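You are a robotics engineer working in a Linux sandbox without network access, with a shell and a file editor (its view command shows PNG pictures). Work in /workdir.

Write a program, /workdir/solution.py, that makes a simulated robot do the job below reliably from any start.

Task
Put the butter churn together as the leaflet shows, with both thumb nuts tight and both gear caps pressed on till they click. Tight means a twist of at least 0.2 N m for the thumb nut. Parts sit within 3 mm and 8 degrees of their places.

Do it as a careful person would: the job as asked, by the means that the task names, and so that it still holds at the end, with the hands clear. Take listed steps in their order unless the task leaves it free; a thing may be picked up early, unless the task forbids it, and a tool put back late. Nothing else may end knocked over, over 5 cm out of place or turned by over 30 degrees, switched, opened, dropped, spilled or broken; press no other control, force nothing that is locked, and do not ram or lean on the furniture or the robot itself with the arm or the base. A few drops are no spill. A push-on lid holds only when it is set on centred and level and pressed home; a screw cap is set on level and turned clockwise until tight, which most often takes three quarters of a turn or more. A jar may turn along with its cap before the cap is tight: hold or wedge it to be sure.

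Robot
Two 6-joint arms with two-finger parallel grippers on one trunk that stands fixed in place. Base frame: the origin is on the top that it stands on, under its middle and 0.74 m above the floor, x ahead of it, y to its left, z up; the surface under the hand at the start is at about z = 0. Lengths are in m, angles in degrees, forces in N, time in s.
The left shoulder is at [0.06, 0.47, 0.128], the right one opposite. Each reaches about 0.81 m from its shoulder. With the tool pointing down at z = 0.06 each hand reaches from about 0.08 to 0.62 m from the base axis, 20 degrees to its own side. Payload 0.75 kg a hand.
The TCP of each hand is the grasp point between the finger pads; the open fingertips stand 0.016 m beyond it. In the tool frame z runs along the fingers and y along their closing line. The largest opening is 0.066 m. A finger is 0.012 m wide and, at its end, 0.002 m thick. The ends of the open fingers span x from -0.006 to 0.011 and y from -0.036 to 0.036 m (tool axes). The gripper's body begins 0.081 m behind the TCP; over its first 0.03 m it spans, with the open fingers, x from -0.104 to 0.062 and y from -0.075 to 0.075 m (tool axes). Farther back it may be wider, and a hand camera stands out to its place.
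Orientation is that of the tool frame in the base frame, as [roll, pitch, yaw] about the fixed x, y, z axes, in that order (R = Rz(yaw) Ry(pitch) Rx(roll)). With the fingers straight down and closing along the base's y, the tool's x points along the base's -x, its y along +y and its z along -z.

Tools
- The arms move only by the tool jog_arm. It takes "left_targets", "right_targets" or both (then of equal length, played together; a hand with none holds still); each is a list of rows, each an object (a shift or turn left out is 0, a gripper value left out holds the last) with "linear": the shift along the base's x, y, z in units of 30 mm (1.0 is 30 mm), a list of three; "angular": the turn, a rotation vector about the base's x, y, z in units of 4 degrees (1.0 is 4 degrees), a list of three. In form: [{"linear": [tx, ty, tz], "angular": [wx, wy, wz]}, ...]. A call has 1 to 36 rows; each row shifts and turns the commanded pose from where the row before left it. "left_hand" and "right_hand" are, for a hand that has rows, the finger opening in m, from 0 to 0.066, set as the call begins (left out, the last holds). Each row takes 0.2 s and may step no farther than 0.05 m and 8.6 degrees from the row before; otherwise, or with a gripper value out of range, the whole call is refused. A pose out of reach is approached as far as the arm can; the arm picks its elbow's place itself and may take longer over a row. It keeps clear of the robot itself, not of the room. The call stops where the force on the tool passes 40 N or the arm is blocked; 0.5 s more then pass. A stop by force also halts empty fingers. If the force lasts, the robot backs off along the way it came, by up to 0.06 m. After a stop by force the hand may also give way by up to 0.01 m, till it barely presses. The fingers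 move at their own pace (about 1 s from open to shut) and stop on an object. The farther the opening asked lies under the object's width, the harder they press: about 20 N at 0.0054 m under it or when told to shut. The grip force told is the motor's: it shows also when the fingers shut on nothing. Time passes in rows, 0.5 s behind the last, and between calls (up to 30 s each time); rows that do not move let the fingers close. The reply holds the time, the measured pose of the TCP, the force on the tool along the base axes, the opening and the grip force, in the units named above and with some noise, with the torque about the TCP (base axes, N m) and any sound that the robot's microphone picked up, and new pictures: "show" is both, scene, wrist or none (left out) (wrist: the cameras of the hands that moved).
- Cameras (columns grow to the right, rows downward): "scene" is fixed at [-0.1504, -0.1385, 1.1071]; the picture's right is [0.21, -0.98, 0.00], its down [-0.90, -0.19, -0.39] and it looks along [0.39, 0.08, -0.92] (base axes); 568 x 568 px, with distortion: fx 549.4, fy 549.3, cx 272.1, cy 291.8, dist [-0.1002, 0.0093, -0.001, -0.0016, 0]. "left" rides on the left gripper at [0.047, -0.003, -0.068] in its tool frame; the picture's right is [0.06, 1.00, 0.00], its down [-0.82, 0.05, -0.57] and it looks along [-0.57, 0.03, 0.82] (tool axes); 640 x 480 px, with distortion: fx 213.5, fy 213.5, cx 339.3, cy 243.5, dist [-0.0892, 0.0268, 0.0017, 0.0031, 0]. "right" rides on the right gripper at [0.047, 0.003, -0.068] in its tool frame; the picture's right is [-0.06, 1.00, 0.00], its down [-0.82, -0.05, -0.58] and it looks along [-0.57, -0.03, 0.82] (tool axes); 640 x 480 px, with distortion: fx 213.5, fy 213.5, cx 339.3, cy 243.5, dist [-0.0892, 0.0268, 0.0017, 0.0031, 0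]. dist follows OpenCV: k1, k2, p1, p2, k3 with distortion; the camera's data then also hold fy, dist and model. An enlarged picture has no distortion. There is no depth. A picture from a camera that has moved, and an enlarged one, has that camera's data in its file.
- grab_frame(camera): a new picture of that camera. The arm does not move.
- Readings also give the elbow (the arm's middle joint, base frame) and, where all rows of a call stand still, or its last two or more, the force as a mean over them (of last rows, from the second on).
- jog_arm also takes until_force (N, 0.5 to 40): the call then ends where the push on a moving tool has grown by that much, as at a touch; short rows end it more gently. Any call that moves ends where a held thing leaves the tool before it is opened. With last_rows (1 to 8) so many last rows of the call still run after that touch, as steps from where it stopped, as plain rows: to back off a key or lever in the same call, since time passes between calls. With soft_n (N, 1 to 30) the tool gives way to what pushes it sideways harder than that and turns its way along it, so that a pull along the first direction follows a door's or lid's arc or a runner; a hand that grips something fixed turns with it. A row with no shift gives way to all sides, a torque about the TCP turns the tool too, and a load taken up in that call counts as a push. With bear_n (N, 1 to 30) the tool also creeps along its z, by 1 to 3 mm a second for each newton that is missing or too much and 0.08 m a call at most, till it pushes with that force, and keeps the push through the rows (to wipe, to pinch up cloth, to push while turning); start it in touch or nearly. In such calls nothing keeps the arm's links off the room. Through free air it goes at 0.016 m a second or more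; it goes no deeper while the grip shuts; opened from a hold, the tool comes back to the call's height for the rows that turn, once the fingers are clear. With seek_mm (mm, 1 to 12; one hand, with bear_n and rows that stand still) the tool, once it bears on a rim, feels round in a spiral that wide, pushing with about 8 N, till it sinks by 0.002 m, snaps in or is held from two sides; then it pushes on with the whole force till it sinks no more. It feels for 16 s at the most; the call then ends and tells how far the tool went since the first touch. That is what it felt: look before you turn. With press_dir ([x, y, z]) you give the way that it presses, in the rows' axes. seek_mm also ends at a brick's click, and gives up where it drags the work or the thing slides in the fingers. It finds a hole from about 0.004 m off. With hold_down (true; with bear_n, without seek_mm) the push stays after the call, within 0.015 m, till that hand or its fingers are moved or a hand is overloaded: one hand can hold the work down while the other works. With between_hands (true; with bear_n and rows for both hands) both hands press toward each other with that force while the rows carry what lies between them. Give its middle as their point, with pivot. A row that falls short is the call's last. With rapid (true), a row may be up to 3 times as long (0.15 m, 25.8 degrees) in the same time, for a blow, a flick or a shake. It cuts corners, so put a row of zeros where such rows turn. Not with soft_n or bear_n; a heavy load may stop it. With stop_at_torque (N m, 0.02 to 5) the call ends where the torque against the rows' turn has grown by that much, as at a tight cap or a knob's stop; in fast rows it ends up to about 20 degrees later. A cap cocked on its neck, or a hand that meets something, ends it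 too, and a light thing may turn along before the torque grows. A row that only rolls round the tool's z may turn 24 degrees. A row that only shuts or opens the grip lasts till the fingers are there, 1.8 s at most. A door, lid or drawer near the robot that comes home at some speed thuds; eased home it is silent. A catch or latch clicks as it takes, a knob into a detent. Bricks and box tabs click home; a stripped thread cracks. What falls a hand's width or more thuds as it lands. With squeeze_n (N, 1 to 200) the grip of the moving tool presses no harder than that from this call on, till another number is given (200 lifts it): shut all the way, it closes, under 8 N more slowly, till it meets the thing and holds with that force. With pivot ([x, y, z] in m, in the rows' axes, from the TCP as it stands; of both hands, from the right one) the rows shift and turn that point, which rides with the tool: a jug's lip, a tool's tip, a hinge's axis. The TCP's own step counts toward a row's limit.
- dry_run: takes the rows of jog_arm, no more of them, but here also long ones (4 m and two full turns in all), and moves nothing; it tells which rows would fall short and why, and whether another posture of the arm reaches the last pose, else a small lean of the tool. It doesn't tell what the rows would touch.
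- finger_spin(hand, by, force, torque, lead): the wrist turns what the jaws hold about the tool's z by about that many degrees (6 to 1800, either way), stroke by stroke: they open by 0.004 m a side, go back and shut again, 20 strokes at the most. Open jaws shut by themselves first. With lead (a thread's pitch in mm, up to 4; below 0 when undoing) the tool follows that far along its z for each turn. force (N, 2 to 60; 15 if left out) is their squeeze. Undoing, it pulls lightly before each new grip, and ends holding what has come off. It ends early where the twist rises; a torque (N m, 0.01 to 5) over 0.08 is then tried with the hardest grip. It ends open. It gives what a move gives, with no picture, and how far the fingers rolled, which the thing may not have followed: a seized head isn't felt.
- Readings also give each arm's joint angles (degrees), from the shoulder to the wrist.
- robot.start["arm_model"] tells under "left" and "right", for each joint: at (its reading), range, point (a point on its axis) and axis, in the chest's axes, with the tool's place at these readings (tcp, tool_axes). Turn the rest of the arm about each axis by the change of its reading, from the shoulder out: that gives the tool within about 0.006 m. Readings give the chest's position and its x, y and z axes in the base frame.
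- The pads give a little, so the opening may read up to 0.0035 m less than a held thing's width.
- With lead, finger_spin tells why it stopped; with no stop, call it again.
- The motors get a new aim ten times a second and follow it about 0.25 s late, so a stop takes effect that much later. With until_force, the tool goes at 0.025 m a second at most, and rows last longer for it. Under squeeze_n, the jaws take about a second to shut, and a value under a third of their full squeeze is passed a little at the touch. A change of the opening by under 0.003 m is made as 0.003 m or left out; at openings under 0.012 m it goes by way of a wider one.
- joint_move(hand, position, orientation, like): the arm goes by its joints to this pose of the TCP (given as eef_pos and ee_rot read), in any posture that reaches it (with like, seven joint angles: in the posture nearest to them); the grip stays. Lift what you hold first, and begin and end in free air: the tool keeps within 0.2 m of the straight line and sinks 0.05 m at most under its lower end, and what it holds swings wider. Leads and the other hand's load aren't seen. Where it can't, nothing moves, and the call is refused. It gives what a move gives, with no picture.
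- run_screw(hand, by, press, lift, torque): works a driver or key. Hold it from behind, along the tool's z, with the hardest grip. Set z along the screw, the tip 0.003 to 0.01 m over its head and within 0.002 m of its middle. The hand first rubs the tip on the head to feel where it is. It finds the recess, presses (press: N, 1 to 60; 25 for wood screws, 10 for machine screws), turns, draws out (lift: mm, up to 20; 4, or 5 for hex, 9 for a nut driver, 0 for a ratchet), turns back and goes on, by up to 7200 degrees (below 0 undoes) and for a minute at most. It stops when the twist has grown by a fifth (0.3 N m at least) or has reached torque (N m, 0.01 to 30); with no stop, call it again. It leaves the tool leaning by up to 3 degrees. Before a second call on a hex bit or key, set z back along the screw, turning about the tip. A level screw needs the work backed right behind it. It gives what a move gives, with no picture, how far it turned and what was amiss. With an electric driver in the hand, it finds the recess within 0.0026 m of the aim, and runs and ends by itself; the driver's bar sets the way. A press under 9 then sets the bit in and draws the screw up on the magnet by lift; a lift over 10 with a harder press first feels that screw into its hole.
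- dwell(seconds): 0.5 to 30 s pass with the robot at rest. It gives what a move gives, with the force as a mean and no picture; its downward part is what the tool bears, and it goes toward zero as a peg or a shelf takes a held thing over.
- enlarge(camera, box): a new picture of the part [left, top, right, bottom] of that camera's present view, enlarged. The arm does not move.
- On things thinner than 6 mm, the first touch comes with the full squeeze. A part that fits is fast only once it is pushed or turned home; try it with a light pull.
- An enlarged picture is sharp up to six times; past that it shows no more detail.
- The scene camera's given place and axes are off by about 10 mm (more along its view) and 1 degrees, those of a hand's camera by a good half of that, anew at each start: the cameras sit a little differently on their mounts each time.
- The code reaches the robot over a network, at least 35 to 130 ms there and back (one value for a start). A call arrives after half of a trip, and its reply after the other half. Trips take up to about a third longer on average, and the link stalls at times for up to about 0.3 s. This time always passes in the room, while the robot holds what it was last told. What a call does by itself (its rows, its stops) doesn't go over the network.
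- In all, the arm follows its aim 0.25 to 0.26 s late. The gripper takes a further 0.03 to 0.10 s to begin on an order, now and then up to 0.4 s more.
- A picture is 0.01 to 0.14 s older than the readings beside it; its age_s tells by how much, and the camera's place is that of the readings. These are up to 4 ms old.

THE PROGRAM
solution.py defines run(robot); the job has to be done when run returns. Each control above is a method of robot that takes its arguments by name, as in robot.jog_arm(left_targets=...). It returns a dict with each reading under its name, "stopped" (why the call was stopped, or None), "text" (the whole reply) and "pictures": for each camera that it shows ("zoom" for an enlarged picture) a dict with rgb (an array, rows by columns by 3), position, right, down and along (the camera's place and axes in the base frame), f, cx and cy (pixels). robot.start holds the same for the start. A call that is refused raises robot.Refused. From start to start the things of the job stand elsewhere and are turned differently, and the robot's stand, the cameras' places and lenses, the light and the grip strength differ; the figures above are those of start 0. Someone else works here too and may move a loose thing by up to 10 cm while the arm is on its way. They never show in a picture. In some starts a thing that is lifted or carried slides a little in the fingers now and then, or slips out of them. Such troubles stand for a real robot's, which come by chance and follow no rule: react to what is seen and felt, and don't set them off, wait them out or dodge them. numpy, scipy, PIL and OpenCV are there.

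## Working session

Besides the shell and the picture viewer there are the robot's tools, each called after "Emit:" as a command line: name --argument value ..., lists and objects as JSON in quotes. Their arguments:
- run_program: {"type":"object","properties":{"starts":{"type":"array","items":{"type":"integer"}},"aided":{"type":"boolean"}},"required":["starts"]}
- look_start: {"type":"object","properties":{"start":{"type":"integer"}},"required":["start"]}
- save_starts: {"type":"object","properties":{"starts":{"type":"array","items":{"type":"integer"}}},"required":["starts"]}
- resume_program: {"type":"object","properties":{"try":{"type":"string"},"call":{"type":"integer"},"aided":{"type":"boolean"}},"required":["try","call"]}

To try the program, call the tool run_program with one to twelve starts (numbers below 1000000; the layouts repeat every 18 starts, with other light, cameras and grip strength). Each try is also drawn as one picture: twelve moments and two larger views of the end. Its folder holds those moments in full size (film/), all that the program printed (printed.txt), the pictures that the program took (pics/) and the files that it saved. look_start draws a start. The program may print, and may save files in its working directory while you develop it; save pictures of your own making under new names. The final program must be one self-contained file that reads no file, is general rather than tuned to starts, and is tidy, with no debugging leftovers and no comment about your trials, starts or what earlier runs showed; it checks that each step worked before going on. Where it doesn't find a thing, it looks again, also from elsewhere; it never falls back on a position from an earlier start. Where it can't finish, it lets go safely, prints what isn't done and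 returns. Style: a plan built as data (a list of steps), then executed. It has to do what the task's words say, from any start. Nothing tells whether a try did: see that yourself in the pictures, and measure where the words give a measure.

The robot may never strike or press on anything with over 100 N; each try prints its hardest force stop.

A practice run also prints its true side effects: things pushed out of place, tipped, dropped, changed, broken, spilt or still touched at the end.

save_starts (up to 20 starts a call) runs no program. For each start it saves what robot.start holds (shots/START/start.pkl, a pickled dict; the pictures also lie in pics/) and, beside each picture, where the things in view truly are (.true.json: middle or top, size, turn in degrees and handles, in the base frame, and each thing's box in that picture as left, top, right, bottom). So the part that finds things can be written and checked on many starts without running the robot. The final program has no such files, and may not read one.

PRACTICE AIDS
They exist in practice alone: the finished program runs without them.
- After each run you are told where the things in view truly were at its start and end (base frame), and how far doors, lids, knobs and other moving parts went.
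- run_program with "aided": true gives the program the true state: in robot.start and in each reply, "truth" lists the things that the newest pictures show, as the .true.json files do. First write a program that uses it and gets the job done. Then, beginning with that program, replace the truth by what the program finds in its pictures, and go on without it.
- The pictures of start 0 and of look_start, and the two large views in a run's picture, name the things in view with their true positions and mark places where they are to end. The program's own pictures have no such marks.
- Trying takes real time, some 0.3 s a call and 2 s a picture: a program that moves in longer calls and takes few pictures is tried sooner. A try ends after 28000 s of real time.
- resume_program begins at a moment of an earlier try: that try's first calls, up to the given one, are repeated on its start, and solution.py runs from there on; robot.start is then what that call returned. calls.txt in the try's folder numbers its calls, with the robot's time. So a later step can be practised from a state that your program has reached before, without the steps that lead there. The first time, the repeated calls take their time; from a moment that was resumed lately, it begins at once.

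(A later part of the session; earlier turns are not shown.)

```bash
cd /workdir; cut -c1-200 runs/011_start12/log.txt
```

```text
[3 6s] fingers 0.9785525023299017
[17 22s] fingers 0.9347342155176389
[30 38s] calib 0.8951089492663801 [array([ 1.02, -0.12, -0.22, -2.62, -0.67, -0.  ]), array([ 0.95,  0.49, -0.82, -2.34, -0.88, -3.34])]
[39 50s] stand 0.4304282004761721 [ 1.53  4.37  3.66 -0.11  0.68  0.26]
[49 64s] stand 0.47077633954772535 [ 0.98  4.54  3.17  0.31 -0.63  0.23]
[51 68s] see shaft score 0.71 [ 1.15  3.66  0.05  0.55 -0.06 -0.24]
[56 73s] at grasp [-0.45  0.55  0.74 -0.1  -0.09  0.06] [0.7 0.2 0.5]
[57 75s] shut 6.8 25.1 [-0.27 -0.37  1.21  0.2   0.01 -0.05] [0.  0.6 2.8]
[58 75s] shut shaft score 0.73 change [ 0.52  0.42  0.62  0.15  0.02 -0.69] tilt 0.7 open 6.8 [0.  0.6 2.8]
[60 77s] lifted shaft score 0.73 change [ 2.39  4.1   0.01  2.3  -1.28 -2.85] tilt 1.6 open 6.7 [ 0.9  0.1 -1.5]
[62 82s] over shaft score 0.64 change [-0.12 -0.09  0.37  0.11  0.01 -0.85] tilt 1.2 open 6.7 [ 2.8 -5.6  1.5]
[64 83s] low shaft score 0.65 change [ 0.14  0.1   0.23  0.09 -0.07 -0.11] tilt 0.3 open 6.7 [ 2.1 -4.6 -0.4]
[68 85s] bearing score 0.35 [-0.43  0.16  3.56 -0.06 -0.14 -0.09] [272.11   9.18   3.56]
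[74 90s] shaft hover False [-1.13  0.23 22.94] [ 0.6 -0.2 -2.3] [ 0.39 -2.28 12.75]
[76 91s]    h 22 [ 0.48 -2.82 23.15] [ 2.8 -5.3  1.2] [-0.3  -0.25  9.55]
[77 92s]    h 19 [ 0.16 -2.36 19.95] [ 1.8 -4.7 -0.2] [-0.2   0.38  9.75]
[78 93s]    h 16 [-0.18 -1.16 17.23] [ 3.2 -4.6  0.8] [ 0.25 -0.03  9.45]
[79 94s]    h 13 [-0.12 -0.35 15.22] [ 2.8 -4.9  1.3] [ 0.57 -0.66  8.45]
[80 94s]    h 10 [ 0.31 -0.91 14.32] [ 2.4 -3.8  0.7] [ 0.54 -0.54  6.35]
[81 95s]    h 2 [ 0.28 -0.4   3.81] [ 2.4 -5.6 -0.4] [ 0.77 -0.96  8.85]
[82 96s]    h -3 [ 0.02 -0.61 -0.08] [ 2.  -4.6  1.7] [ 1.14 -1.15  7.75]
[84 96s] down shaft score 0.53 change [-0.31 -0.13 -0.81 -0.24  0.24 -0.97] tilt 0.3 open 6.8 [ 2.  -4.6  1.7]
[88 99s] CHECKPOINT shaft call 88
[90 103s] see paddle score 0.76 [ 2.45  2.88  0.01  0.51 -0.07 -0.12]
[96 108s] at grasp [-0.26 -0.38  0.94  0.06  0.04  0.3 ] [-0.4 -0.2  1. ]
[97 110s] shut 23.900000000000002 24.8 [ 0.04 -0.09  1.83  0.15 -0.07  0.29] [ 0.1 -1.8  5.4]
[98 110s] shut paddle score 0.79 change [0.13 0.08 0.43 0.29 0.06 0.08] tilt 0.8 open 23.900000000000002 [ 0.1 -1.8  5.4]
[100 112s] lifted paddle score 0.72 change [ 0.05  0.03  0.11  0.08 -0.32  0.03] tilt 0.7 open 23.900000000000002 [ 0.4 -0.5 -2. ]
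[102 115s] over paddle score 0.65 change [ 0.03 -0.06 -0.31 -0.4  -0.1  -0.26] tilt 0.7 open 23.8 [-2.7  3.9 -1.2]
[108 118s] shaft score 0.48 [-0.09 -0.16  0.38 -0.06  0.03 -0.67] [271.78   8.99  27.04]
[114 123s] paddle hover False [  0.02   0.33 111.3 ] [ 0.2 -1.5  0.3] [1.06 0.93 1.11]
[116 124s]    h 108.5 [  0.28   0.4  105.4 ] [ 0.9 -3.1  1. ] [0.69 0.81 3.01]
[117 125s]    h 104.5 [  0.13   0.5  101.41] [ 2.2 -2.6  1.8] [0.58 0.61 3.01]
[118 126s]    h 100.5 [ 0.3  -0.48 98.8 ] [ 1.5 -2.5  0.4] [0.32 1.37 1.61]
[119 127s]    h 96.5 [ 0.32 -0.26 92.81] [ 0.8 -2.8  1.7] [0.01 1.48 3.61]
[120 127s]    h 88.5 [ 0.14  0.31 82.71] [ 1.8 -4.3 -0.2] [-0.15  1.22  5.71]
[121 128s]    h 80.5 [-0.09  0.69 73.82] [ 3.1 -4.2 -0.1] [-0.16  0.83  6.61]
[122 129s]    h 72.5 [-0.05  0.31 66.22] [ 1.7 -4.6  0.5] [-0.27  0.98  6.21]
[123 130s]    h 64.5 [-0.48  1.29 55.92] [ 1.6 -4.1  0.5] [ 0.02 -0.01  8.51]
[124 130s]    h 56.5 [-0.17  0.76 50.  ] [ 1.4 -3.8  0.1] [-0.1  -0.06  6.41]
[125 131s]    h 48.5 [ 0.36  0.43 43.08] [ 1.6 -3.5  0.1] [-0.53 -0.1   5.31]
[126 132s]    h 40.5 [ 0.05  0.95 35.7 ] [ 1.5 -1.7  0.5] [-0.47 -0.84  4.71]
[127 133s]    h 32.5 [-0.26  1.26 28.88] [ 0.4 -1.6 -0.4] [-0.18 -1.65  3.51]
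[128 134s]    h 27.5 [ 0.23  0.42 27.08] [-0.2 -0.6  0.7] [-0.5  -1.56  0.31]
[130 134s] down paddle score 0.61 change [-0.09  0.02  0.1   0.12  0.12  0.13] tilt 0.3 open 23.8 [-0.2 -0.6  0.7]
[133 136s] CHECKPOINT z22 call 133
[135 140s] see spacer score 0.68 [-3.05  2.15  1.17  0.35  0.1  -0.95]
[143 147s] at grasp [ 0.12 -0.28  0.82  0.1   0.08  0.04] [-0.1  0.   0.6]
[144 149s] shut 23.0 25.1 [-0.97  0.08  0.79  0.1  -0.32  0.13] [ 0.1 -1.   5. ]
[145 149s] shut spacer score 0.65 change [-0.14  0.16  0.11 -0.19 -0.08  0.  ] tilt 0.2 open 23.0 [ 0.1 -1.   5. ]
[147 151s] lifted spacer score 0.67 change [-0.01  0.05 -0.06  0.14  0.12 -0.  ] tilt 1.4 open 23.0 [-0.1 -0.8 -2. ]
[149 155s] over spacer score 0.61 change [-0.03 -0.1   0.01 -0.11  0.16 -0.  ] tilt 0.4 open 23.0 [-1.9  3.2 -1.2]
[155 158s] shaft score 0.32 [-1.04 -0.51 -0.21 -0.22  0.42 -1.24] [271.3   10.04  26.83]
[161 163s] spacer hover False [ 0.53  0.24 88.42] [ 0.2 -0.6 -0.5] [-1.2   2.92  6.36]
[163 164s]    h 86.5 [ 0.86 -0.53 87.32] [ 0.7 -2.2  1.5] [-1.79  3.54  3.46]
[164 165s]    h 82.5 [ 0.6   0.02 81.42] [ 1.2 -3.   1.2] [-2.03  3.31  5.36]
[165 165s]    h 78.5 [ 0.48  0.22 76.23] [ 2.5 -3.2  0.8] [-2.27  3.15  6.56]
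[166 166s]    h 74.5 [ 0.14  0.94 70.73] [ 2.5 -4.2  0.9] [-2.26  2.41  8.06]
[167 167s]    h 66.5 [ 0.35  0.47 63.73] [ 1.3 -4.2  1.1] [-2.6   2.43  7.06]
[168 168s]    h 58.5 [ 0.03  0.65 55.53] [ 2.6 -4.4  1.1] [-2.54  2.08  7.26]
[169 168s]    h 50.5 [ 0.39  0.26 48.53] [ 2.  -4.1  0.6] [-2.93  2.15  6.26]
[170 169s]    h 42.5 [-0.31  0.61 40.83] [ 2.2 -3.   1.4] [-2.49  1.68  5.96]
[171 170s]    h 34.5 [-0.27  0.95 33.82] [ 1.8 -2.7  0.8] [-2.4   1.04  4.96]
[172 171s]    h 26.5 [-0.12  0.57 27.52] [ 1.7 -2.5  0.3] [-2.42  0.91  3.26]
[173 172s]    h 18.5 [-0.15  0.35 21.51] [ 0.4 -1.1  0.8] [-2.3   0.75  1.26]
[174 172s]    h 10.5 [ 0.44 -0.59 17.72] [-0.1 -0.1  1.3] [-2.76  1.34 -2.94]
[175 173s]    h 5.5 [ 0.25 -0.51 12.32] [ 1.5 -0.1  1.5] [-2.79  1.44 -2.54]
[177 173s] down spacer score 0.53 change [-0.   -0.01  0.01  0.02  0.03 -0.  ] tilt 0.4 open 23.0 [ 1.5 -0.1  1.5]
[180 176s] CHECKPOINT z44 call 180
[182 180s] see paddle score 0.81 [-2.62  3.38  0.33  0.25  0.51  0.35]
[189 186s] at grasp [ 0.7  -0.6   0.06  0.12 -0.01  0.16] [-1.  -0.6  1.5]
[190 188s] shut 23.2 25.5 [ 1.36 -0.05  1.08 -0.08  0.28  0.17] [-0.6  0.2  4.9]
[191 188s] shut paddle score 0.77 change [ 0.66 -0.81  0.37 -0.    0.48  0.45] tilt 1.1 open 23.2 [-0.6  0.2  4.9]
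[193 189s] lifted paddle score 0.71 change [0.01 0.02 0.03 0.15 0.17 0.02] tilt 1.5 open 23.2 [ 0.8  0.2 -2.1]
[195 193s] over paddle score 0.63 change [ 0.94 -0.95 -2.74 -0.66 -0.99 -1.94] tilt 1.7 open 23.0 [-2.9  4.1 -2.3]
[201 196s] shaft score 0.33 [-0.35 -0.22 -0.58 -0.15  0.44  3.39] [271.1   10.4   26.25]
[207 201s] paddle hover False [ 0.89 -0.31 76.69] [ 1.4 -3.4  0. ] [ 0.22  3.86 13.53]
[209 202s]    h 72.5 [ 1.18 -0.22 73.6 ] [ 3.1 -5.8  0.9] [-0.51  3.75 12.63]
[210 203s]    h 68.5 [ 1.17 -0.45 69.6 ] [ 2.3 -5.4  1. ] [-1.08  3.95 12.63]
[211 204s]    h 64.5 [ 0.67  0.84 65.79] [ 1.7 -5.2  1.9] [-1.14  2.77 12.43]
[212 205s]    h 60.5 [ 0.77 -0.06 62.6 ] [ 2.1 -5.7  0.2] [-1.54  3.05 11.63]
[213 205s]    h 52.5 [ 1.07 -0.3  55.4 ] [ 2.8 -5.7  1.2] [-2.19  3.15 10.83]
[214 206s]    h 44.5 [ 0.76  0.14 47.2 ] [ 2.9 -4.3  0.9] [-2.39  2.67 11.03]
[215 207s]    h 36.5 [ 0.58  0.63 38.79] [ 2.8 -5.3  1. ] [-2.54  1.97 11.43]
[216 208s]    h 28.5 [ 0.48  0.78 30.69] [ 2.8 -5.   0.1] [-2.68  1.34 11.53]
[217 208s]    h 20.5 [ 0.75 -0.14 25.7 ] [ 1.3 -3.6  1.7] [-3.08  1.53  8.53]
[218 209s]    h 12.5 [ 0.36  0.41 17.09] [ 1.2 -4.7  0.6] [-2.99  0.78  9.13]
[219 210s]    h 4.5 [0.42 0.65 9.88] [ 2.  -2.3  0.2] [-3.11  0.06  8.33]
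[220 211s]    h 0.0 [0.34 0.45 6.89] [ 0.6 -2.6 -0.2] [-3.14 -0.4   6.83]
[222 211s] down paddle score 0.56 change [-0.04 -0.04  0.07 -0.06  0.35  0.1 ] tilt 0.5 open 23.0 [ 0.6 -2.6 -0.2]
[225 213s] CHECKPOINT z58 call 225
```

```bash
cd /workdir; ls; wc -l src/*.py dev/*.py tools/*.py
```

```text
dev
pics
runs
shots
solution.py
src
start0
tools
   94 src/00_head.py
  183 src/10_shape.py
  211 src/20_view.py
  102 src/30_parts.py
  182 src/40_arm.py
  109 src/50_calibrate.py
  108 src/60_scene.py
   58 dev/base0.py
   44 dev/common.py
   52 dev/e1.py
   56 dev/e2.py
   53 dev/e3.py
   51 dev/harness.py
    5 tools/build.py
   45 tools/bundle.py
   33 tools/fake.py
   16 tools/lib.py
   32 tools/models0.py
    9 tools/mont.py
   17 tools/plot.py
   29 tools/replay.py
 1489 total
```

```bash
cd /workdir; cat src/00_head.py src/10_shape.py
```

```text
"""Assembles the butter churn as its leaflet shows.

Lengths are in mm and poses are 4 x 4 matrices. Every part has an edge model that is fitted to
enlarged pictures of the hand cameras: where it lies, how it sits in the fingers and whether it
has gone home. The job itself is the list PLAN at the end of the file.
"""
from copy import copy
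from dataclasses import dataclass, field
from functools import lru_cache
from itertools import product

import cv2
import numpy as np
from scipy.spatial import ConvexHull
from scipy.spatial.transform import Rotation

cv2.setNumThreads(1)


# ---------------------------------------------------------------- poses

X, Y, Z = np.eye(3)


def unit(v):
    v = np.asarray(v, float)
    return v / np.maximum(np.linalg.norm(v, axis=-1, keepdims=True), 1e-12)


def rotation(vector):
    """The rotation matrix of a rotation vector in radians."""
    return cv2.Rodrigues(np.asarray(vector, float))[0]


def rotation_vector(matrix):
    return Rotation.from_matrix(matrix[:3, :3]).as_rotvec()


def pose(position=(0, 0, 0), axes=None):
    result = np.eye(4)
    result[:3, 3] = position
    if axes is not None:
        result[:3, :3] = axes[:3, :3]
    return result


def shift(x=0.0, y=0.0, z=0.0):
    return pose((x, y, z))


def turn(axis, degrees):
    return pose(axes=rotation(unit(axis) * np.radians(degrees)))


def inverse(frame):
    return pose(-frame[:3, :3].T @ frame[:3, 3], frame[:3, :3].T)


def apply(frame, points):
    return np.asarray(points, float) @ frame[:3, :3].T + frame[:3, 3]


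def moved(frame, step):
    """The frame after a step (shift, rotation vector) in its own axes."""
    return frame @ pose(step[:3], rotation(step[3:]))


def difference(frame, other):
    """The step in the frame's own axes that leads to the other frame."""
    relative = inverse(frame) @ other
    return np.r_[relative[:3, 3], rotation_vector(relative)]


def angle_between(a, b):
    return np.degrees(np.arccos(np.clip(unit(a) @ unit(b), -1, 1)))


def swing(a, b):
    """The smallest turn that takes direction a to direction b."""
    axis = np.cross(a, b)
    return turn(axis if np.linalg.norm(axis) > 1e-9 else X, angle_between(a, b))


def heading(frame):
    return np.degrees(np.arctan2(frame[1, 0] - frame[0, 1], frame[0, 0] + frame[1, 1]))


def wrapped(degrees, period=360.0):
    return (degrees + period / 2) % period - period / 2


def polar(radius, degrees):
    angle = np.radians(degrees)
    return np.stack(np.broadcast_arrays(radius * np.cos(angle), radius * np.sin(angle)), -1)


# ---------------------------------------------------------------- edge models

class Shape:
    """A rigid thing: sample points on its edges, and the solids that may hide them.

    An edge sample holds the centre of its rounding, its tangent, the normals of its two faces,
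    the radius of the rounding and a weight. A sample on a round flank has no face normals; the
    sign of its radius tells which of the two outlines it stands for.
    """

    def __init__(self, spacing):
        self.spacing = spacing
        self.edges = np.zeros((0, 14))
        self.tubes = []
        self.prisms = []

    def _add(self, points, tangents, first, second, radius, weight):
        points, tangents, first, second = np.broadcast_arrays(points, tangents, first, second)
        centres = points - radius * (first + second) / (1 + np.sum(first * second, 1))[:, None]
        rest = np.tile([radius, weight], (len(points), 1))
        if weight > 0:
            self.edges = np.vstack([self.edges, np.hstack([centres, tangents, first, second, rest])])

    def _stations(self, length, least=1):
        count = max(least, int(round(length / self.spacing)))
        return (np.arange(count)[:, None] + 0.5) / count

    def turned(self, outer, inner=(), at=(0, 0), weight=1.0, solid=True):
        """A body of revolution from the bottom up: rows of radius, height[, rounding[, weight]]."""
        outer, inner = ([tuple(row) + (0.0, 1.0)[len(row) - 2:] for row in rows] for rows in (outer, inner))
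        core = inner[::-1] or [(0, outer[-1][1], 0, 0), (0, outer[0][1], 0, 0)]
        profile = np.array(outer + core, float)
        sides = np.roll(profile[:, :2], -1, 0) - profile[:, :2]
        normals = unit(sides[:, ::-1] * [1, -1])
        centre = np.r_[at, 0.0]
        for i, (radius, height, rounding, share) in enumerate(profile):
            around = 360 * self._stations(2 * np.pi * radius, 16)[:, 0]
            out = np.c_[polar(1, around), 0 * around]
            first, second = (out * n[0] + Z * n[1] for n in (normals[i - 1], normals[i]))
            self._add(centre + radius * out + height * Z, np.cross(Z, out), first, second, rounding, share * weight)
        for (r0, z0, *_), (r1, z1, *_) in zip(outer, outer[1:]):
            if z1 - z0 > 2.5 and abs(r1 - r0) < 0.2 * (z1 - z0):
                along = 0.1 + 0.8 * self._stations(z1 - z0, 2)
                for radius in (r0 + r1) / 2 * np.array([1, -1]):
                    self._add(centre + (z0 + along * (z1 - z0)) * Z, Z, 0 * Z, 0 * Z, radius, weight)
        levels = np.unique(profile[:, 1]) if solid else []
        for z0, z1 in zip(levels, levels[1:]):
            ends = [z0 + 1e-6, z1 - 1e-6]
            outside, bore = (np.interp(ends, *np.array(rows)[:, 1::-1].T) for rows in (outer, core[::-1]))
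            self.tubes.append((*at, z0, z1, outside.min(), bore.max()))
        return self

    def prism(self, loops, z0, z1, rounding=0.0, weight=1.0, upright=True):
        """Outlines drawn up from z0 to z1: the outer one counter-clockwise, holes clockwise."""
        walls = []
        for loop in loops:
            start = np.c_[loop, np.zeros(len(loop))]
            sides = np.roll(start, -1, 0) - start
            normals = unit(np.cross(sides, Z))
            walls.append(np.c_[start[:, :2], sides[:, :2]])
            for i, (corner, side, normal) in enumerate(zip(start, sides, normals)):
                length = np.linalg.norm(side)
                along = corner + side * (0.5 + (self._stations(length) - 0.5) * (1 - 2 * rounding / length))
                self._add(along + z1 * Z, unit(side), normal, Z, rounding, weight)
                self._add(along + z0 * Z, unit(side), normal, -Z, rounding, weight / 2)
                if upright and np.cross(normals[i - 1], normal)[2] > 0.5:
                    heights = z0 + (0.1 + 0.8 * self._stations(z1 - z0)) * (z1 - z0)
                    self._add(corner + heights * Z, Z, normals[i - 1], normal, rounding, weight)
        self.prisms.append((np.vstack(walls), z0, z1, rounding))
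        return self

    def wire(self, corners):
        """A line of edges that always shows as an outline."""
        for start, end in zip(np.array(corners[:-1], float), np.array(corners[1:], float)):
            along = 0.05 + 0.9 * self._stations(np.linalg.norm(end - start))
            self._add(start + along * (end - start), unit(end - start), 0 * Z, 0 * Z, 1e-6, 1.0)
        return self

    def joined(self, other, place=np.eye(4), weight=1.0):
        """This shape together with another that stands upright at the given place."""
        both = Shape(self.spacing)
        edges = other.edges.copy()
        edges[:, :12] = (edges[:, :12].reshape(-1, 3) @ place[:3, :3].T).reshape(-1, 12)
        edges[:, :3] += place[:3, 3]
        edges[:, 13] *= weight
        flat, (dx, dy, dz) = place[:2, :2], place[:3, 3]
        both.edges = np.vstack([self.edges, edges[edges[:, 13] > 0]])
        both.tubes = self.tubes + [(*(flat @ [x, y] + [dx, dy]), z0 + dz, z1 + dz, radius, bore)
                                   for x, y, z0, z1, radius, bore in other.tubes]
        both.prisms = self.prisms + [(np.c_[w[:, :2] @ flat.T + [dx, dy], w[:, 2:] @ flat.T], z0 + dz, z1 + dz, r)
                                     for w, z0, z1, r in other.prisms]
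        return both

    def balls(self):
        """Points with radii that stand for the thing when it is an obstacle."""
        slim = self.edges[np.abs(self.edges[:, 12]) < 14]
        _, chosen = np.unique(np.round(slim[:, :3] / 3), axis=0, return_index=True)
        return np.c_[slim[chosen, :3], np.abs(slim[chosen, 12])]

    def hides(self, points, eye):
        """Which of the points lie behind or in a solid, seen from the eye (own frame)."""
        hidden = np.zeros(len(points), bool)
        rays = eye - points
        climb = np.where(np.abs(rays[:, 2]) < 1e-6, 1e-6, rays[:, 2])

        def within(z0, z1):
            ends = np.clip(np.sort((np.array([[z0], [z1]]) - points[:, 2]) / climb, 0), 0, 1)
            which = np.flatnonzero((ends[1] > ends[0]) & ~hidden)
            first, last = (points[which, :2] + end[which, None] * rays[which, :2] for end in ends)
            return which, first, last - first

        for x, y, z0, z1, radius, bore in self.tubes:
            which, start, run = within(z0, z1)
            start = start - [x, y]
            share = np.clip(-np.sum(start * run, 1) / (np.sum(run * run, 1) + 1e-12), 0, 1)
            nearest = np.linalg.norm(start + share[:, None] * run, axis=1)
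            farthest = np.maximum(np.linalg.norm(start, axis=1), np.linalg.norm(start + run, axis=1))
            hidden[which] = (nearest < radius) & (farthest > bore)
        for walls, z0, z1, _ in self.prisms:
            which, start, run = within(z0, z1)
            run = run + 1e-6
            dx, dy = walls[:, 0] - start[:, :1], walls[:, 1] - start[:, 1:]
            across = run[:, :1] * walls[:, 3] - run[:, 1:] * walls[:, 2] + 1e-15
            on_ray = (dx * walls[:, 3] - dy * walls[:, 2]) / across
            on_wall = (dx * run[:, 1:] - dy * run[:, :1]) / across
            crossing = (on_wall >= 0) & (on_wall < 1) & (on_ray > 0)
            hidden[which] = (crossing & (on_ray < 1)).any(1) | (crossing.sum(1) % 2 == 1)
        return hidden

    def outline(self, eye):
        """The edges that show from the eye: points, tangents, outward normals, weights, and
        whether each is a silhouette."""
        centre, tangent, first, second = (self.edges[:, i:i + 3] for i in (0, 3, 6, 9))
        radius, weight = self.edges[:, 12:].T
        sight = unit(centre - eye)
        side = unit(np.cross(tangent, sight))
        middle = first + second
        flank = ~middle.any(1)
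        facing = np.c_[np.sum(first * sight, 1), np.sum(second * sight, 1)] < 0
        contour = flank | (facing[:, 0] != facing[:, 1])
        side *= np.where(flank, np.sign(radius), np.sign(np.sum(side * middle, 1)))[:, None]
        outward = np.where(contour[:, None], side, unit(middle))
        points = centre + np.abs(radius)[:, None] * outward
        weight = weight * np.where(contour, 1.0, np.where(radius > 0.45, 0.15, 0.6))
        shown = np.flatnonzero((flank | facing.any(1)) & (np.abs(np.sum(tangent * sight, 1)) < 0.98))
        clear = points + outward * np.where(flank, 0.2, 0.2 + 0.45 * radius)[:, None]
        shown = shown[~self.hides(clear[shown], eye)]
        return points[shown], tangent[shown], outward[shown], weight[shown], contour[shown]


def rectangle(length, width):
    return np.array([[1, -1], [1, 1], [-1, 1], [-1, -1]]) * [length / 2, width / 2]


def toothed(count, tooth):
    """The outline of a gear; a half tooth is given from the root up as radius and half width."""
    radius, half = np.array(tooth, float).T
    spread = np.degrees(np.arcsin(half / radius))
    angles = np.arange(count)[:, None] * 360 / count + np.r_[-spread, spread[::-1]]
    return polar(np.r_[radius, radius[::-1]], angles).reshape(-1, 2)


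class Hull:
    """The convex solid round some points."""

    def __init__(self, corners):
        self.corners = np.array(list(corners), float)
        self.planes = np.unique(ConvexHull(self.corners).equations.round(6), axis=0)

    def depths(self, points):
        return points @ self.planes[:, :3].T + self.planes[:, 3]

    def distance(self, points):
        return self.depths(points).max(1)

    def hides(self, points, eye):
        here, there = self.depths(points) - 0.4, self.depths(eye) - 0.4
        crossing = here / (here - there + 1e-12)
        enters = np.where(here > 0, np.where(there > 0, 2, crossing), 0).max(1)
        leaves = np.where(there > 0, np.where(here > 0, -1, crossing), 1).min(1)
        return enters < leaves
```

```bash
cd /workdir; cat src/20_view.py src/30_parts.py
```

```text
# ---------------------------------------------------------------- pictures and fitting

class View:
    """One picture with its lens; `frame` is the camera's pose."""

    def __init__(self, picture, frame=None):
        self.rgb = picture["rgb"]
        self.height, self.width = self.rgb.shape[:2]
        self.focal = np.array([picture["f"], picture.get("fy", picture["f"])])
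        self.centre = np.array([picture["cx"], picture["cy"]])
        self.distortion = np.array(picture.get("dist", np.zeros(5)), float)
        axes = np.c_[picture["right"], picture["down"], picture["along"]]
        self.frame = frame if frame is not None else pose(
            np.array(picture["position"]) * 1000, Rotation.from_matrix(axes).as_matrix())
        self.free = np.ones((self.height, self.width), np.uint8)
        self.screens = []
        self.blurs = {}

    def showing(self, image):
        """The same view with another image."""
        other = copy(self)
        other.rgb, other.blurs = image, {}
        return other

    def cover(self, hulls, frame):
        """Marks what those solids hide."""
        for hull in hulls:
            corners = apply(frame, hull.corners)
            points = (corners[:, None] + np.linspace(0, 1, 12)[:, None, None, None] * (corners - corners[:, None])).reshape(-1, 3)
            pixels = self.project(points[unit(points - self.eye) @ self.frame[:3, 2] > 0.35])
            outline = cv2.convexHull(np.clip(pixels, -3000, 3000).astype(np.int32))
            cv2.fillConvexPoly(self.free, outline, 0)
            cv2.polylines(self.free, [outline], True, 0, 5)

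    @property
    def eye(self):
        return self.frame[:3, 3]

    def blurred(self, sigma):
        if sigma not in self.blurs:
            self.blurs[sigma] = cv2.GaussianBlur(self.rgb.astype(np.float32), (0, 0), sigma)
        return self.blurs[sigma]

    def project(self, points):
        local = (np.asarray(points, float) - self.eye) @ self.frame[:3, :3]
        x, y = np.moveaxis(local[..., :2] / np.maximum(local[..., 2:], 1e-3), -1, 0)
        if self.distortion.any():
            k1, k2, p1, p2, k3 = self.distortion
            square = np.minimum(x * x + y * y, 8.0)
            gain = 1 + square * (k1 + square * (k2 + square * k3))
            x, y = (x * gain + 2 * p1 * x * y + p2 * (square + 2 * x * x),
                    y * gain + 2 * p2 * x * y + p1 * (square + 2 * y * y))
        return np.stack([x, y], -1) * self.focal + self.centre

    def rays(self, pixels):
        flat = ((np.asarray(pixels, float) - self.centre) / self.focal).reshape(-1, 1, 2)
        if self.distortion.any():
            flat = cv2.undistortPointsIter(flat, np.eye(3), self.distortion, None, None, (3, 30, 1e-7))
        return unit(np.c_[flat[:, 0], np.ones(len(flat))]) @ self.frame[:3, :3].T

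    def on_level(self, pixel, height):
        ray = self.rays(pixel)[0]
        return self.eye + ray * (height - self.eye[2]) / ray[2]

    def shows(self, points):
        pixels = self.project(points).round()
        inside = np.all((pixels > 3) & (pixels < np.array([self.width, self.height]) - 4), -1)
        inside &= unit(points - self.eye) @ self.frame[:3, 2] > 0.4
        columns, rows = (pixels * inside[:, None]).astype(int).T
        return inside & (self.free[rows, columns] > 0)

    def colours(self, pixels, sigma=1.0):
        grid = np.asarray(pixels, np.float32)
        found = cv2.remap(self.blurred(sigma), grid.reshape(len(grid), -1, 2), None, cv2.INTER_LINEAR,
                          borderMode=cv2.BORDER_REPLICATE)
        return found.reshape(grid.shape[:-1] + (3,))

    def scale(self, point):
        """Pixels for each mm at that point."""
        ray = unit(point - self.eye)
        return np.linalg.norm(self.project(point + unit(np.cross(ray, self.frame[:3, 1]))) - self.project(point))


class Trace:
    """The model's edges in one view, and the picture's edges that lie beside them."""

    def __init__(self, view, shape, place, screens=(), limit=500):
        self.view = view
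        points, tangents, outward, weight, contour = shape.outline(apply(inverse(place), view.eye))
        world = apply(place, points)
        keep = np.flatnonzero(view.shows(world))
        for screen, frame in (*view.screens, *screens):
            back = inverse(frame)
            keep = keep[~screen.hides(apply(back, world[keep]), apply(back, view.eye))]
        if len(keep) > limit:
            keep = keep[np.linspace(0, len(keep) - 1, limit).astype(int)]
        self.points, self.weight, self.contour = points[keep], weight[keep], contour[keep]
        self.pixels = view.project(world[keep])
        self.along = unit(view.project(apply(place, self.points + 0.1 * tangents[keep])) - self.pixels)
        self.normals = self.along[:, ::-1] * [1, -1]
        out = view.project(apply(place, self.points + 0.1 * outward[keep])) - self.pixels
        self.normals *= np.where(np.sum(out * self.normals, 1) < 0, -1, 1)[:, None]
        self.offsets = self.strength = None

    def search(self, reach):
        """Finds the steps in colour across each edge, up to `reach` pixels to both sides."""
        pitch = max(1, int(reach / 7))
        stations = np.arange(-int(reach / pitch) - 2, int(reach / pitch) + 3) * pitch
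        line = self.pixels[:, None] + stations[:, None] * self.normals[:, None]
        sigma = 0.8 * min(pitch, 3)
        profile = sum(self.view.colours(line + k * pitch * self.along[:, None], sigma) for k in (-1.5, 0, 1.5)) / 3
        slope = np.linalg.norm(profile[:, 2:] - profile[:, :-2], axis=2)
        before, here, after = slope[:, :-2], slope[:, 1:-1], slope[:, 2:]
        peak = (here > before) & (here >= after)
        self.offsets = stations[2:-2] + pitch * peak * (after - before) / (2 * (2 * here - before - after) + 1e-6)
        contrast = here / (np.linalg.norm(profile[:, 2:-2], axis=2) + 40)
        self.strength = peak * contrast ** 2 / (contrast ** 2 + 0.05 ** 2) * (0.75 + 0.25 * np.minimum(contrast / 0.3, 1))
        return self

    def pulls(self, place, width):
        """For each sample: how far the picture's edge lies off it, and how surely."""
        drift = np.sum((self.view.project(apply(place, self.points)) - self.pixels) * self.normals, 1)
        gaps = self.offsets - drift[:, None]
        votes = self.strength * np.exp(-0.5 * (gaps / width) ** 2)
        total = votes.sum(1)
        return np.sum(votes * gaps, 1) / (total + 1e-9), total / (total + 0.15), votes.max(1)

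    def jacobian(self, place):
        base = self.view.project(apply(place, self.points))
        slopes = np.stack([np.sum((self.view.project(apply(place, self.points + 0.01 * axis)) - base)
                                  * self.normals, 1) * 100 for axis in (X, Y, Z)], 1)
        return np.c_[slopes, np.cross(self.points, slopes)]


@dataclass
class Fit:
    place: np.ndarray
    score: float
    count: float
    information: np.ndarray


def firmness(across, along, tilt, spin):
    """The information matrix of a guess that is good to so many mm and degrees (own axes)."""
    return np.diag(np.r_[across, across, along, np.radians([tilt, tilt, spin])] ** -2.0)


def fit(views, shape, place, prior, reaches=(14, 7, 4, 3), screens=(), anchor=None):
    """Moves the shape till its edges lie on those of the pictures."""
    anchor = place if anchor is None else anchor
    score, count, information = 0.0, 0.0, np.zeros((6, 6))
    for reach in reaches:
        traces = [Trace(view, shape, place, screens) for view in views]
        traces = [trace.search(reach) for trace in traces if len(trace.points)]
        if not traces:
            return Fit(place, 0.0, 0.0, np.zeros((6, 6)))
        slopes = np.vstack([trace.jacobian(place) for trace in traces])
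        weight = np.concatenate([trace.weight for trace in traces])
        for width in reach * np.array([0.5, 0.45, 0.4, 0.35, 0.3]):
            gaps, trust, best = np.hstack([trace.pulls(place, width) for trace in traces])
            weighted = slopes.T * weight * trust / (4 * width ** 2)
            information = weighted @ slopes
            step = np.linalg.solve(information + prior, weighted @ gaps + prior @ difference(place, anchor))
            place = moved(place, step)
        count = weight.sum()
        score = weight @ best / count
    return Fit(place, score, count, information)


def slide(view, shape, place, reach, screens=(), keep=1):
    """Tries the shape at all shifts across the line of sight, up to `reach` mm; gives the best
    places, each with its score."""
    trace = Trace(view, shape, place, screens, limit=160)
    if len(trace.points) < 8:
        return []
    middle = apply(place, trace.points.mean(0))
    scale = view.scale(middle)
    pitch = int(np.clip(round(np.ptp(trace.pixels, axis=0).max() / 60), 1, 4))
    span = int(min(reach * scale, 250) / pitch) + 1
    layers = edge_layers(view, pitch, span)
    total = np.zeros((2 * span + 1, 2 * span + 1), np.float32)
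    kinds = np.round(np.arctan2(trace.normals[:, 1], trace.normals[:, 0]) / np.pi * len(layers)).astype(int)
    for (u, v), kind, weight in zip(np.round(trace.pixels / pitch).astype(int), kinds, trace.weight):
        total += weight * layers[kind % len(layers)][v:v + 2 * span + 1, u:u + 2 * span + 1]
    total /= trace.weight.sum()
    rows, columns = np.nonzero(total == cv2.dilate(total, np.ones((7, 7))))
    found = []
    for i in np.argsort(-total[rows, columns])[:keep]:
        ray = view.rays(view.project(middle) + (np.array([columns[i], rows[i]]) - span) * pitch)[0]
        offset = view.eye + ray * np.linalg.norm(middle - view.eye) - middle
        found.append((float(total[rows[i], columns[i]]), pose(offset) @ place))
    return found


def edge_layers(view, pitch, border):
    """For eight directions: how clearly the thinned picture has an edge across it nearby."""
    if ("layers", pitch) not in view.blurs:
        image = view.blurred(0.8 * pitch)[::pitch, ::pitch]
        level = np.linalg.norm(image, axis=2) + 40
        du, dv = (cv2.Sobel(image, cv2.CV_32F, *order, scale=0.25) for order in ((1, 0), (0, 1)))
        uu, vv, uv = (np.sum(a * b, 2) / level ** 2 for a, b in ((du, du), (dv, dv), (du, dv)))
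        power = uu + vv
        clarity = power / (power + 0.06 ** 2)
        layers = []
        for c, s in polar(1, np.arange(8) * 22.5).astype(np.float32):
            layer = clarity * ((c * c * uu + 2 * c * s * uv + s * s * vv) / (power + 1e-9)) ** 4
            layers.append(cv2.GaussianBlur(layer, (0, 0), 0.8) - 0.5 * cv2.blur(layer, (15, 15)))
        view.blurs["layers", pitch] = layers
    return [np.pad(layer, border + 1)[1:, 1:] for layer in view.blurs["layers", pitch]]


# ---------------------------------------------------------------- the gripper and the things

FINGER_EDGE = [(15.19, 14.67, -14), (9.15, 1.49, 16), (9.15, -0.08, 16), (-0.85, -0.08, 16), (-11.43, 2.89, -14)]
FINGER = [(16, (-0.85, 9.15), (-0.08, 1.49)), (-14, (-11.43, 15.19), (2.89, 14.67)), (-36, (-20, 20), (5, 25)),
          (-50, (-28, 30), (6, 29)), (-78, (-28, 30), (6, 29))]
GRIPPER_BODY = [Hull([*product((-24, 24), (-77, 77), [-76]), *product((-35, 35), (-77, 77), [-100, -114])]),
                Hull(product((24, 64), (-13, 13), (-100, -68))),
                Hull(product((-118, -35), (-24, 24), (-148, -99))),
                Hull(product((-38, 38), (-38, 38), (-225, -112)))]
ARM_LINK = Hull(product((-20, 320), (-35, 35), (-35, 35)))
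PINCH = np.array([3.0, 0, 13])


def finger_points(points, opening):
    return [(np.array(points) + Y * opening / 2) * [1, side, 1] for side in (1, -1)]


@lru_cache(maxsize=None)
def fingers(opening):
    levels = [list(product(xs, ys, [z])) for z, xs, ys in FINGER]
    return [Hull(points) for part in (levels[:3], levels[2:]) for points in finger_points(sum(part, []), opening)]


def finger_edges(opening):
    left, right = finger_points(FINGER_EDGE, opening)
    return Shape(1.0).wire(left).wire(right)


BOARD_HEIGHT = 12.0
BOARD_SIZES = {"dasher board": (260, 240), "lid board": (260, 280)}
BOARDS = {name: Shape(5).prism([rectangle(*size)], 0, BOARD_HEIGHT, 2) for name, size in BOARD_SIZES.items()}

PLATE_TOP, BEARING_TOP, POST_TOP, STUD_TOP, POST_SPAN = 15.0, 44.0, 119.0, 144.0, 77.5
LID_THICKNESS, AXLE, BOSS_TOP = 6.5, (0, 55), 15.4

BEARING = Shape(1.5).turned([(12, 20, 0, 0), (12, BEARING_TOP, 0.5)], [(4.6, 20), (4.6, BEARING_TOP - 2.5), (7, BEARING_TOP)])
POST = Shape(2).turned([(9, PLATE_TOP), (9, PLATE_TOP + 3), (5.5, PLATE_TOP + 3), (5.5, POST_TOP), (3, POST_TOP), (3, STUD_TOP, 1)])
STAND = (Shape(5).prism([rectangle(200, 140)], 0, PLATE_TOP, 2.5).joined(BEARING, weight=2)
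         .turned([(58, PLATE_TOP), (58, POST_TOP)], [(55, PLATE_TOP + 4), (55, POST_TOP)], weight=0.4, solid=False)
         .joined(POST, shift(POST_SPAN)).joined(POST, shift(-POST_SPAN)))


def paddle_shape():
    shape = Shape(2.5).prism([polar(12.1, np.arange(24) * 15), rectangle(8.7, 8.7)[::-1]], 0, 22)
    for quarter in range(4):
        shape = shape.joined(Shape(2.5).prism([rectangle(38, 7) + [27, 0]], 0, 22, 1), turn(Z, 90 * quarter))
    return shape


def lid_shape():
    top = LID_THICKNESS
    shape = Shape(3).turned([(63, 0), (63, top, 0.7)], [(8.5, 0), (8.5, top - 0.8), (9.3, top)])
    for x in (POST_SPAN, -POST_SPAN):
        shape = shape.joined(Shape(2).turned([(13.5, 0), (13.5, top, 0.5)], [(3.7, 0), (3.7, top - 1), (4.7, top)], at=(x, 0))
                             .prism([rectangle(14, 23) + [x - np.sign(x) * 14, 0]], 0, top - 0.3))
    knob = Shape(2).turned([(10, top), (10, top + 8, 0, 0), (11, top + 8, 0, 0), (11, 29.5, 3)], at=(0, -40))
    axle = Shape(1).turned([(8, top), (8, BOSS_TOP), (4.9, BOSS_TOP), (4.9, 28, 1), (2.2, 28), (2.2, 38, 1)], at=AXLE)
    return shape.joined(knob).joined(axle)


@dataclass(eq=False)
class Kind:
    """A kind of part, with its origin under its middle. It looks the same after a turn by
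    `period` degrees (0: any turn). It is pinched at `grip`, where it is `width` wide, from one
    of the `azimuths`."""

    name: str
    shape: Shape
    period: float
    grip: tuple
    width: float
    azimuths: tuple = tuple(range(0, 360, 15))

    def __post_init__(self):
        self.balls = self.shape.balls()
        points, radii = self.balls[:, :3], self.balls[:, 3]
        self.height = points[:, 2].max()
        self.radius = np.linalg.norm(points[:, :2], axis=1).max()
        self.middle = self.height / 2 * Z
        self.size = np.hypot(self.radius, self.height / 2)
        self.hull = Hull(points[np.argmax(points @ unit(list(product((-1, 0, 1), repeat=3))).T, 0)])


SHAFT = Kind("shaft", Shape(1.5).turned([(4, 0), (4, 20), (10.5, 20), (10.5, 22.5)]).prism([rectangle(7.9, 7.9)], 22.5, 84)
             .turned([(4, 84), (4, 107.7, 0.5)]).prism([rectangle(5.2, 5.2)], 107.7, 120).turned([(2.2, 120), (2.2, 130, 1)]),
             90, (0, 0, 102), 8)
PADDLE = Kind("paddle", paddle_shape(), 90, (0, 0, 17), 24.2, (45, 135, 225, 315))
SPACER = Kind("spacer", Shape(1.5).turned([(11.4, 0, 0, 0), (12, 0.6), (12, 13.4), (11.4, 14, 0, 0.3)], [(6.2, 0), (6.2, 13), (7.2, 14)]),
              0, (0, 0, 7), 24)
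LID = Kind("lid", lid_shape(), 360, (0, -40, 18), 22)
NUT = Kind("thumb nut", Shape(1.5).turned([(12.5, 0, 0, 0), (13.1, 0.6), (13.1, 13.4), (12.5, 14, 0, 0.3)], [(3.5, 0), (3.5, 13), (4.5, 14)]),
           0, (0, 0, 7), 26)
BUSHING = Kind("bushing", Shape(1.5).turned([(8, 0, 0.5), (8, 8.5, 0, 0), (12.5, 8.5), (12.5, 15.5), (12, 16, 0, 0.3)],
                                            [(4.3, 0), (4.3, 15.3), (5, 16)]), 0, (0, 0, 13), 25)
WHEEL = Kind("crank wheel", Shape(2.5).prism([toothed(32, [(37.15, 1.9), (40, 1.6), (42.4, 0.7)]), polar(5.35, -np.arange(24) * 15)],
                                             0, 12, upright=False).turned([(5.5, 12), (5.5, 17, 0, 0), (8.2, 20, 2), (8.5, 46, 3)], at=(25, 0)),
             360, (25, 0, 29), 17)
GEAR = Kind("small gear", Shape(1.5).prism([toothed(12, [(12.2, 1.93), (15.08, 1.54), (17.27, 0.62)]), rectangle(5.94, 5.94)[::-1]],
                                           0, 12, upright=False), 90, (0, 0, 6), 34, tuple(range(15, 360, 30)))
CAP = Kind("gear cap", Shape(1.0).turned([(8.35, 0, 0.5), (8.35, 11), (4.9, 14)]), 0, (0, 0, 6.5), 16.7)
```

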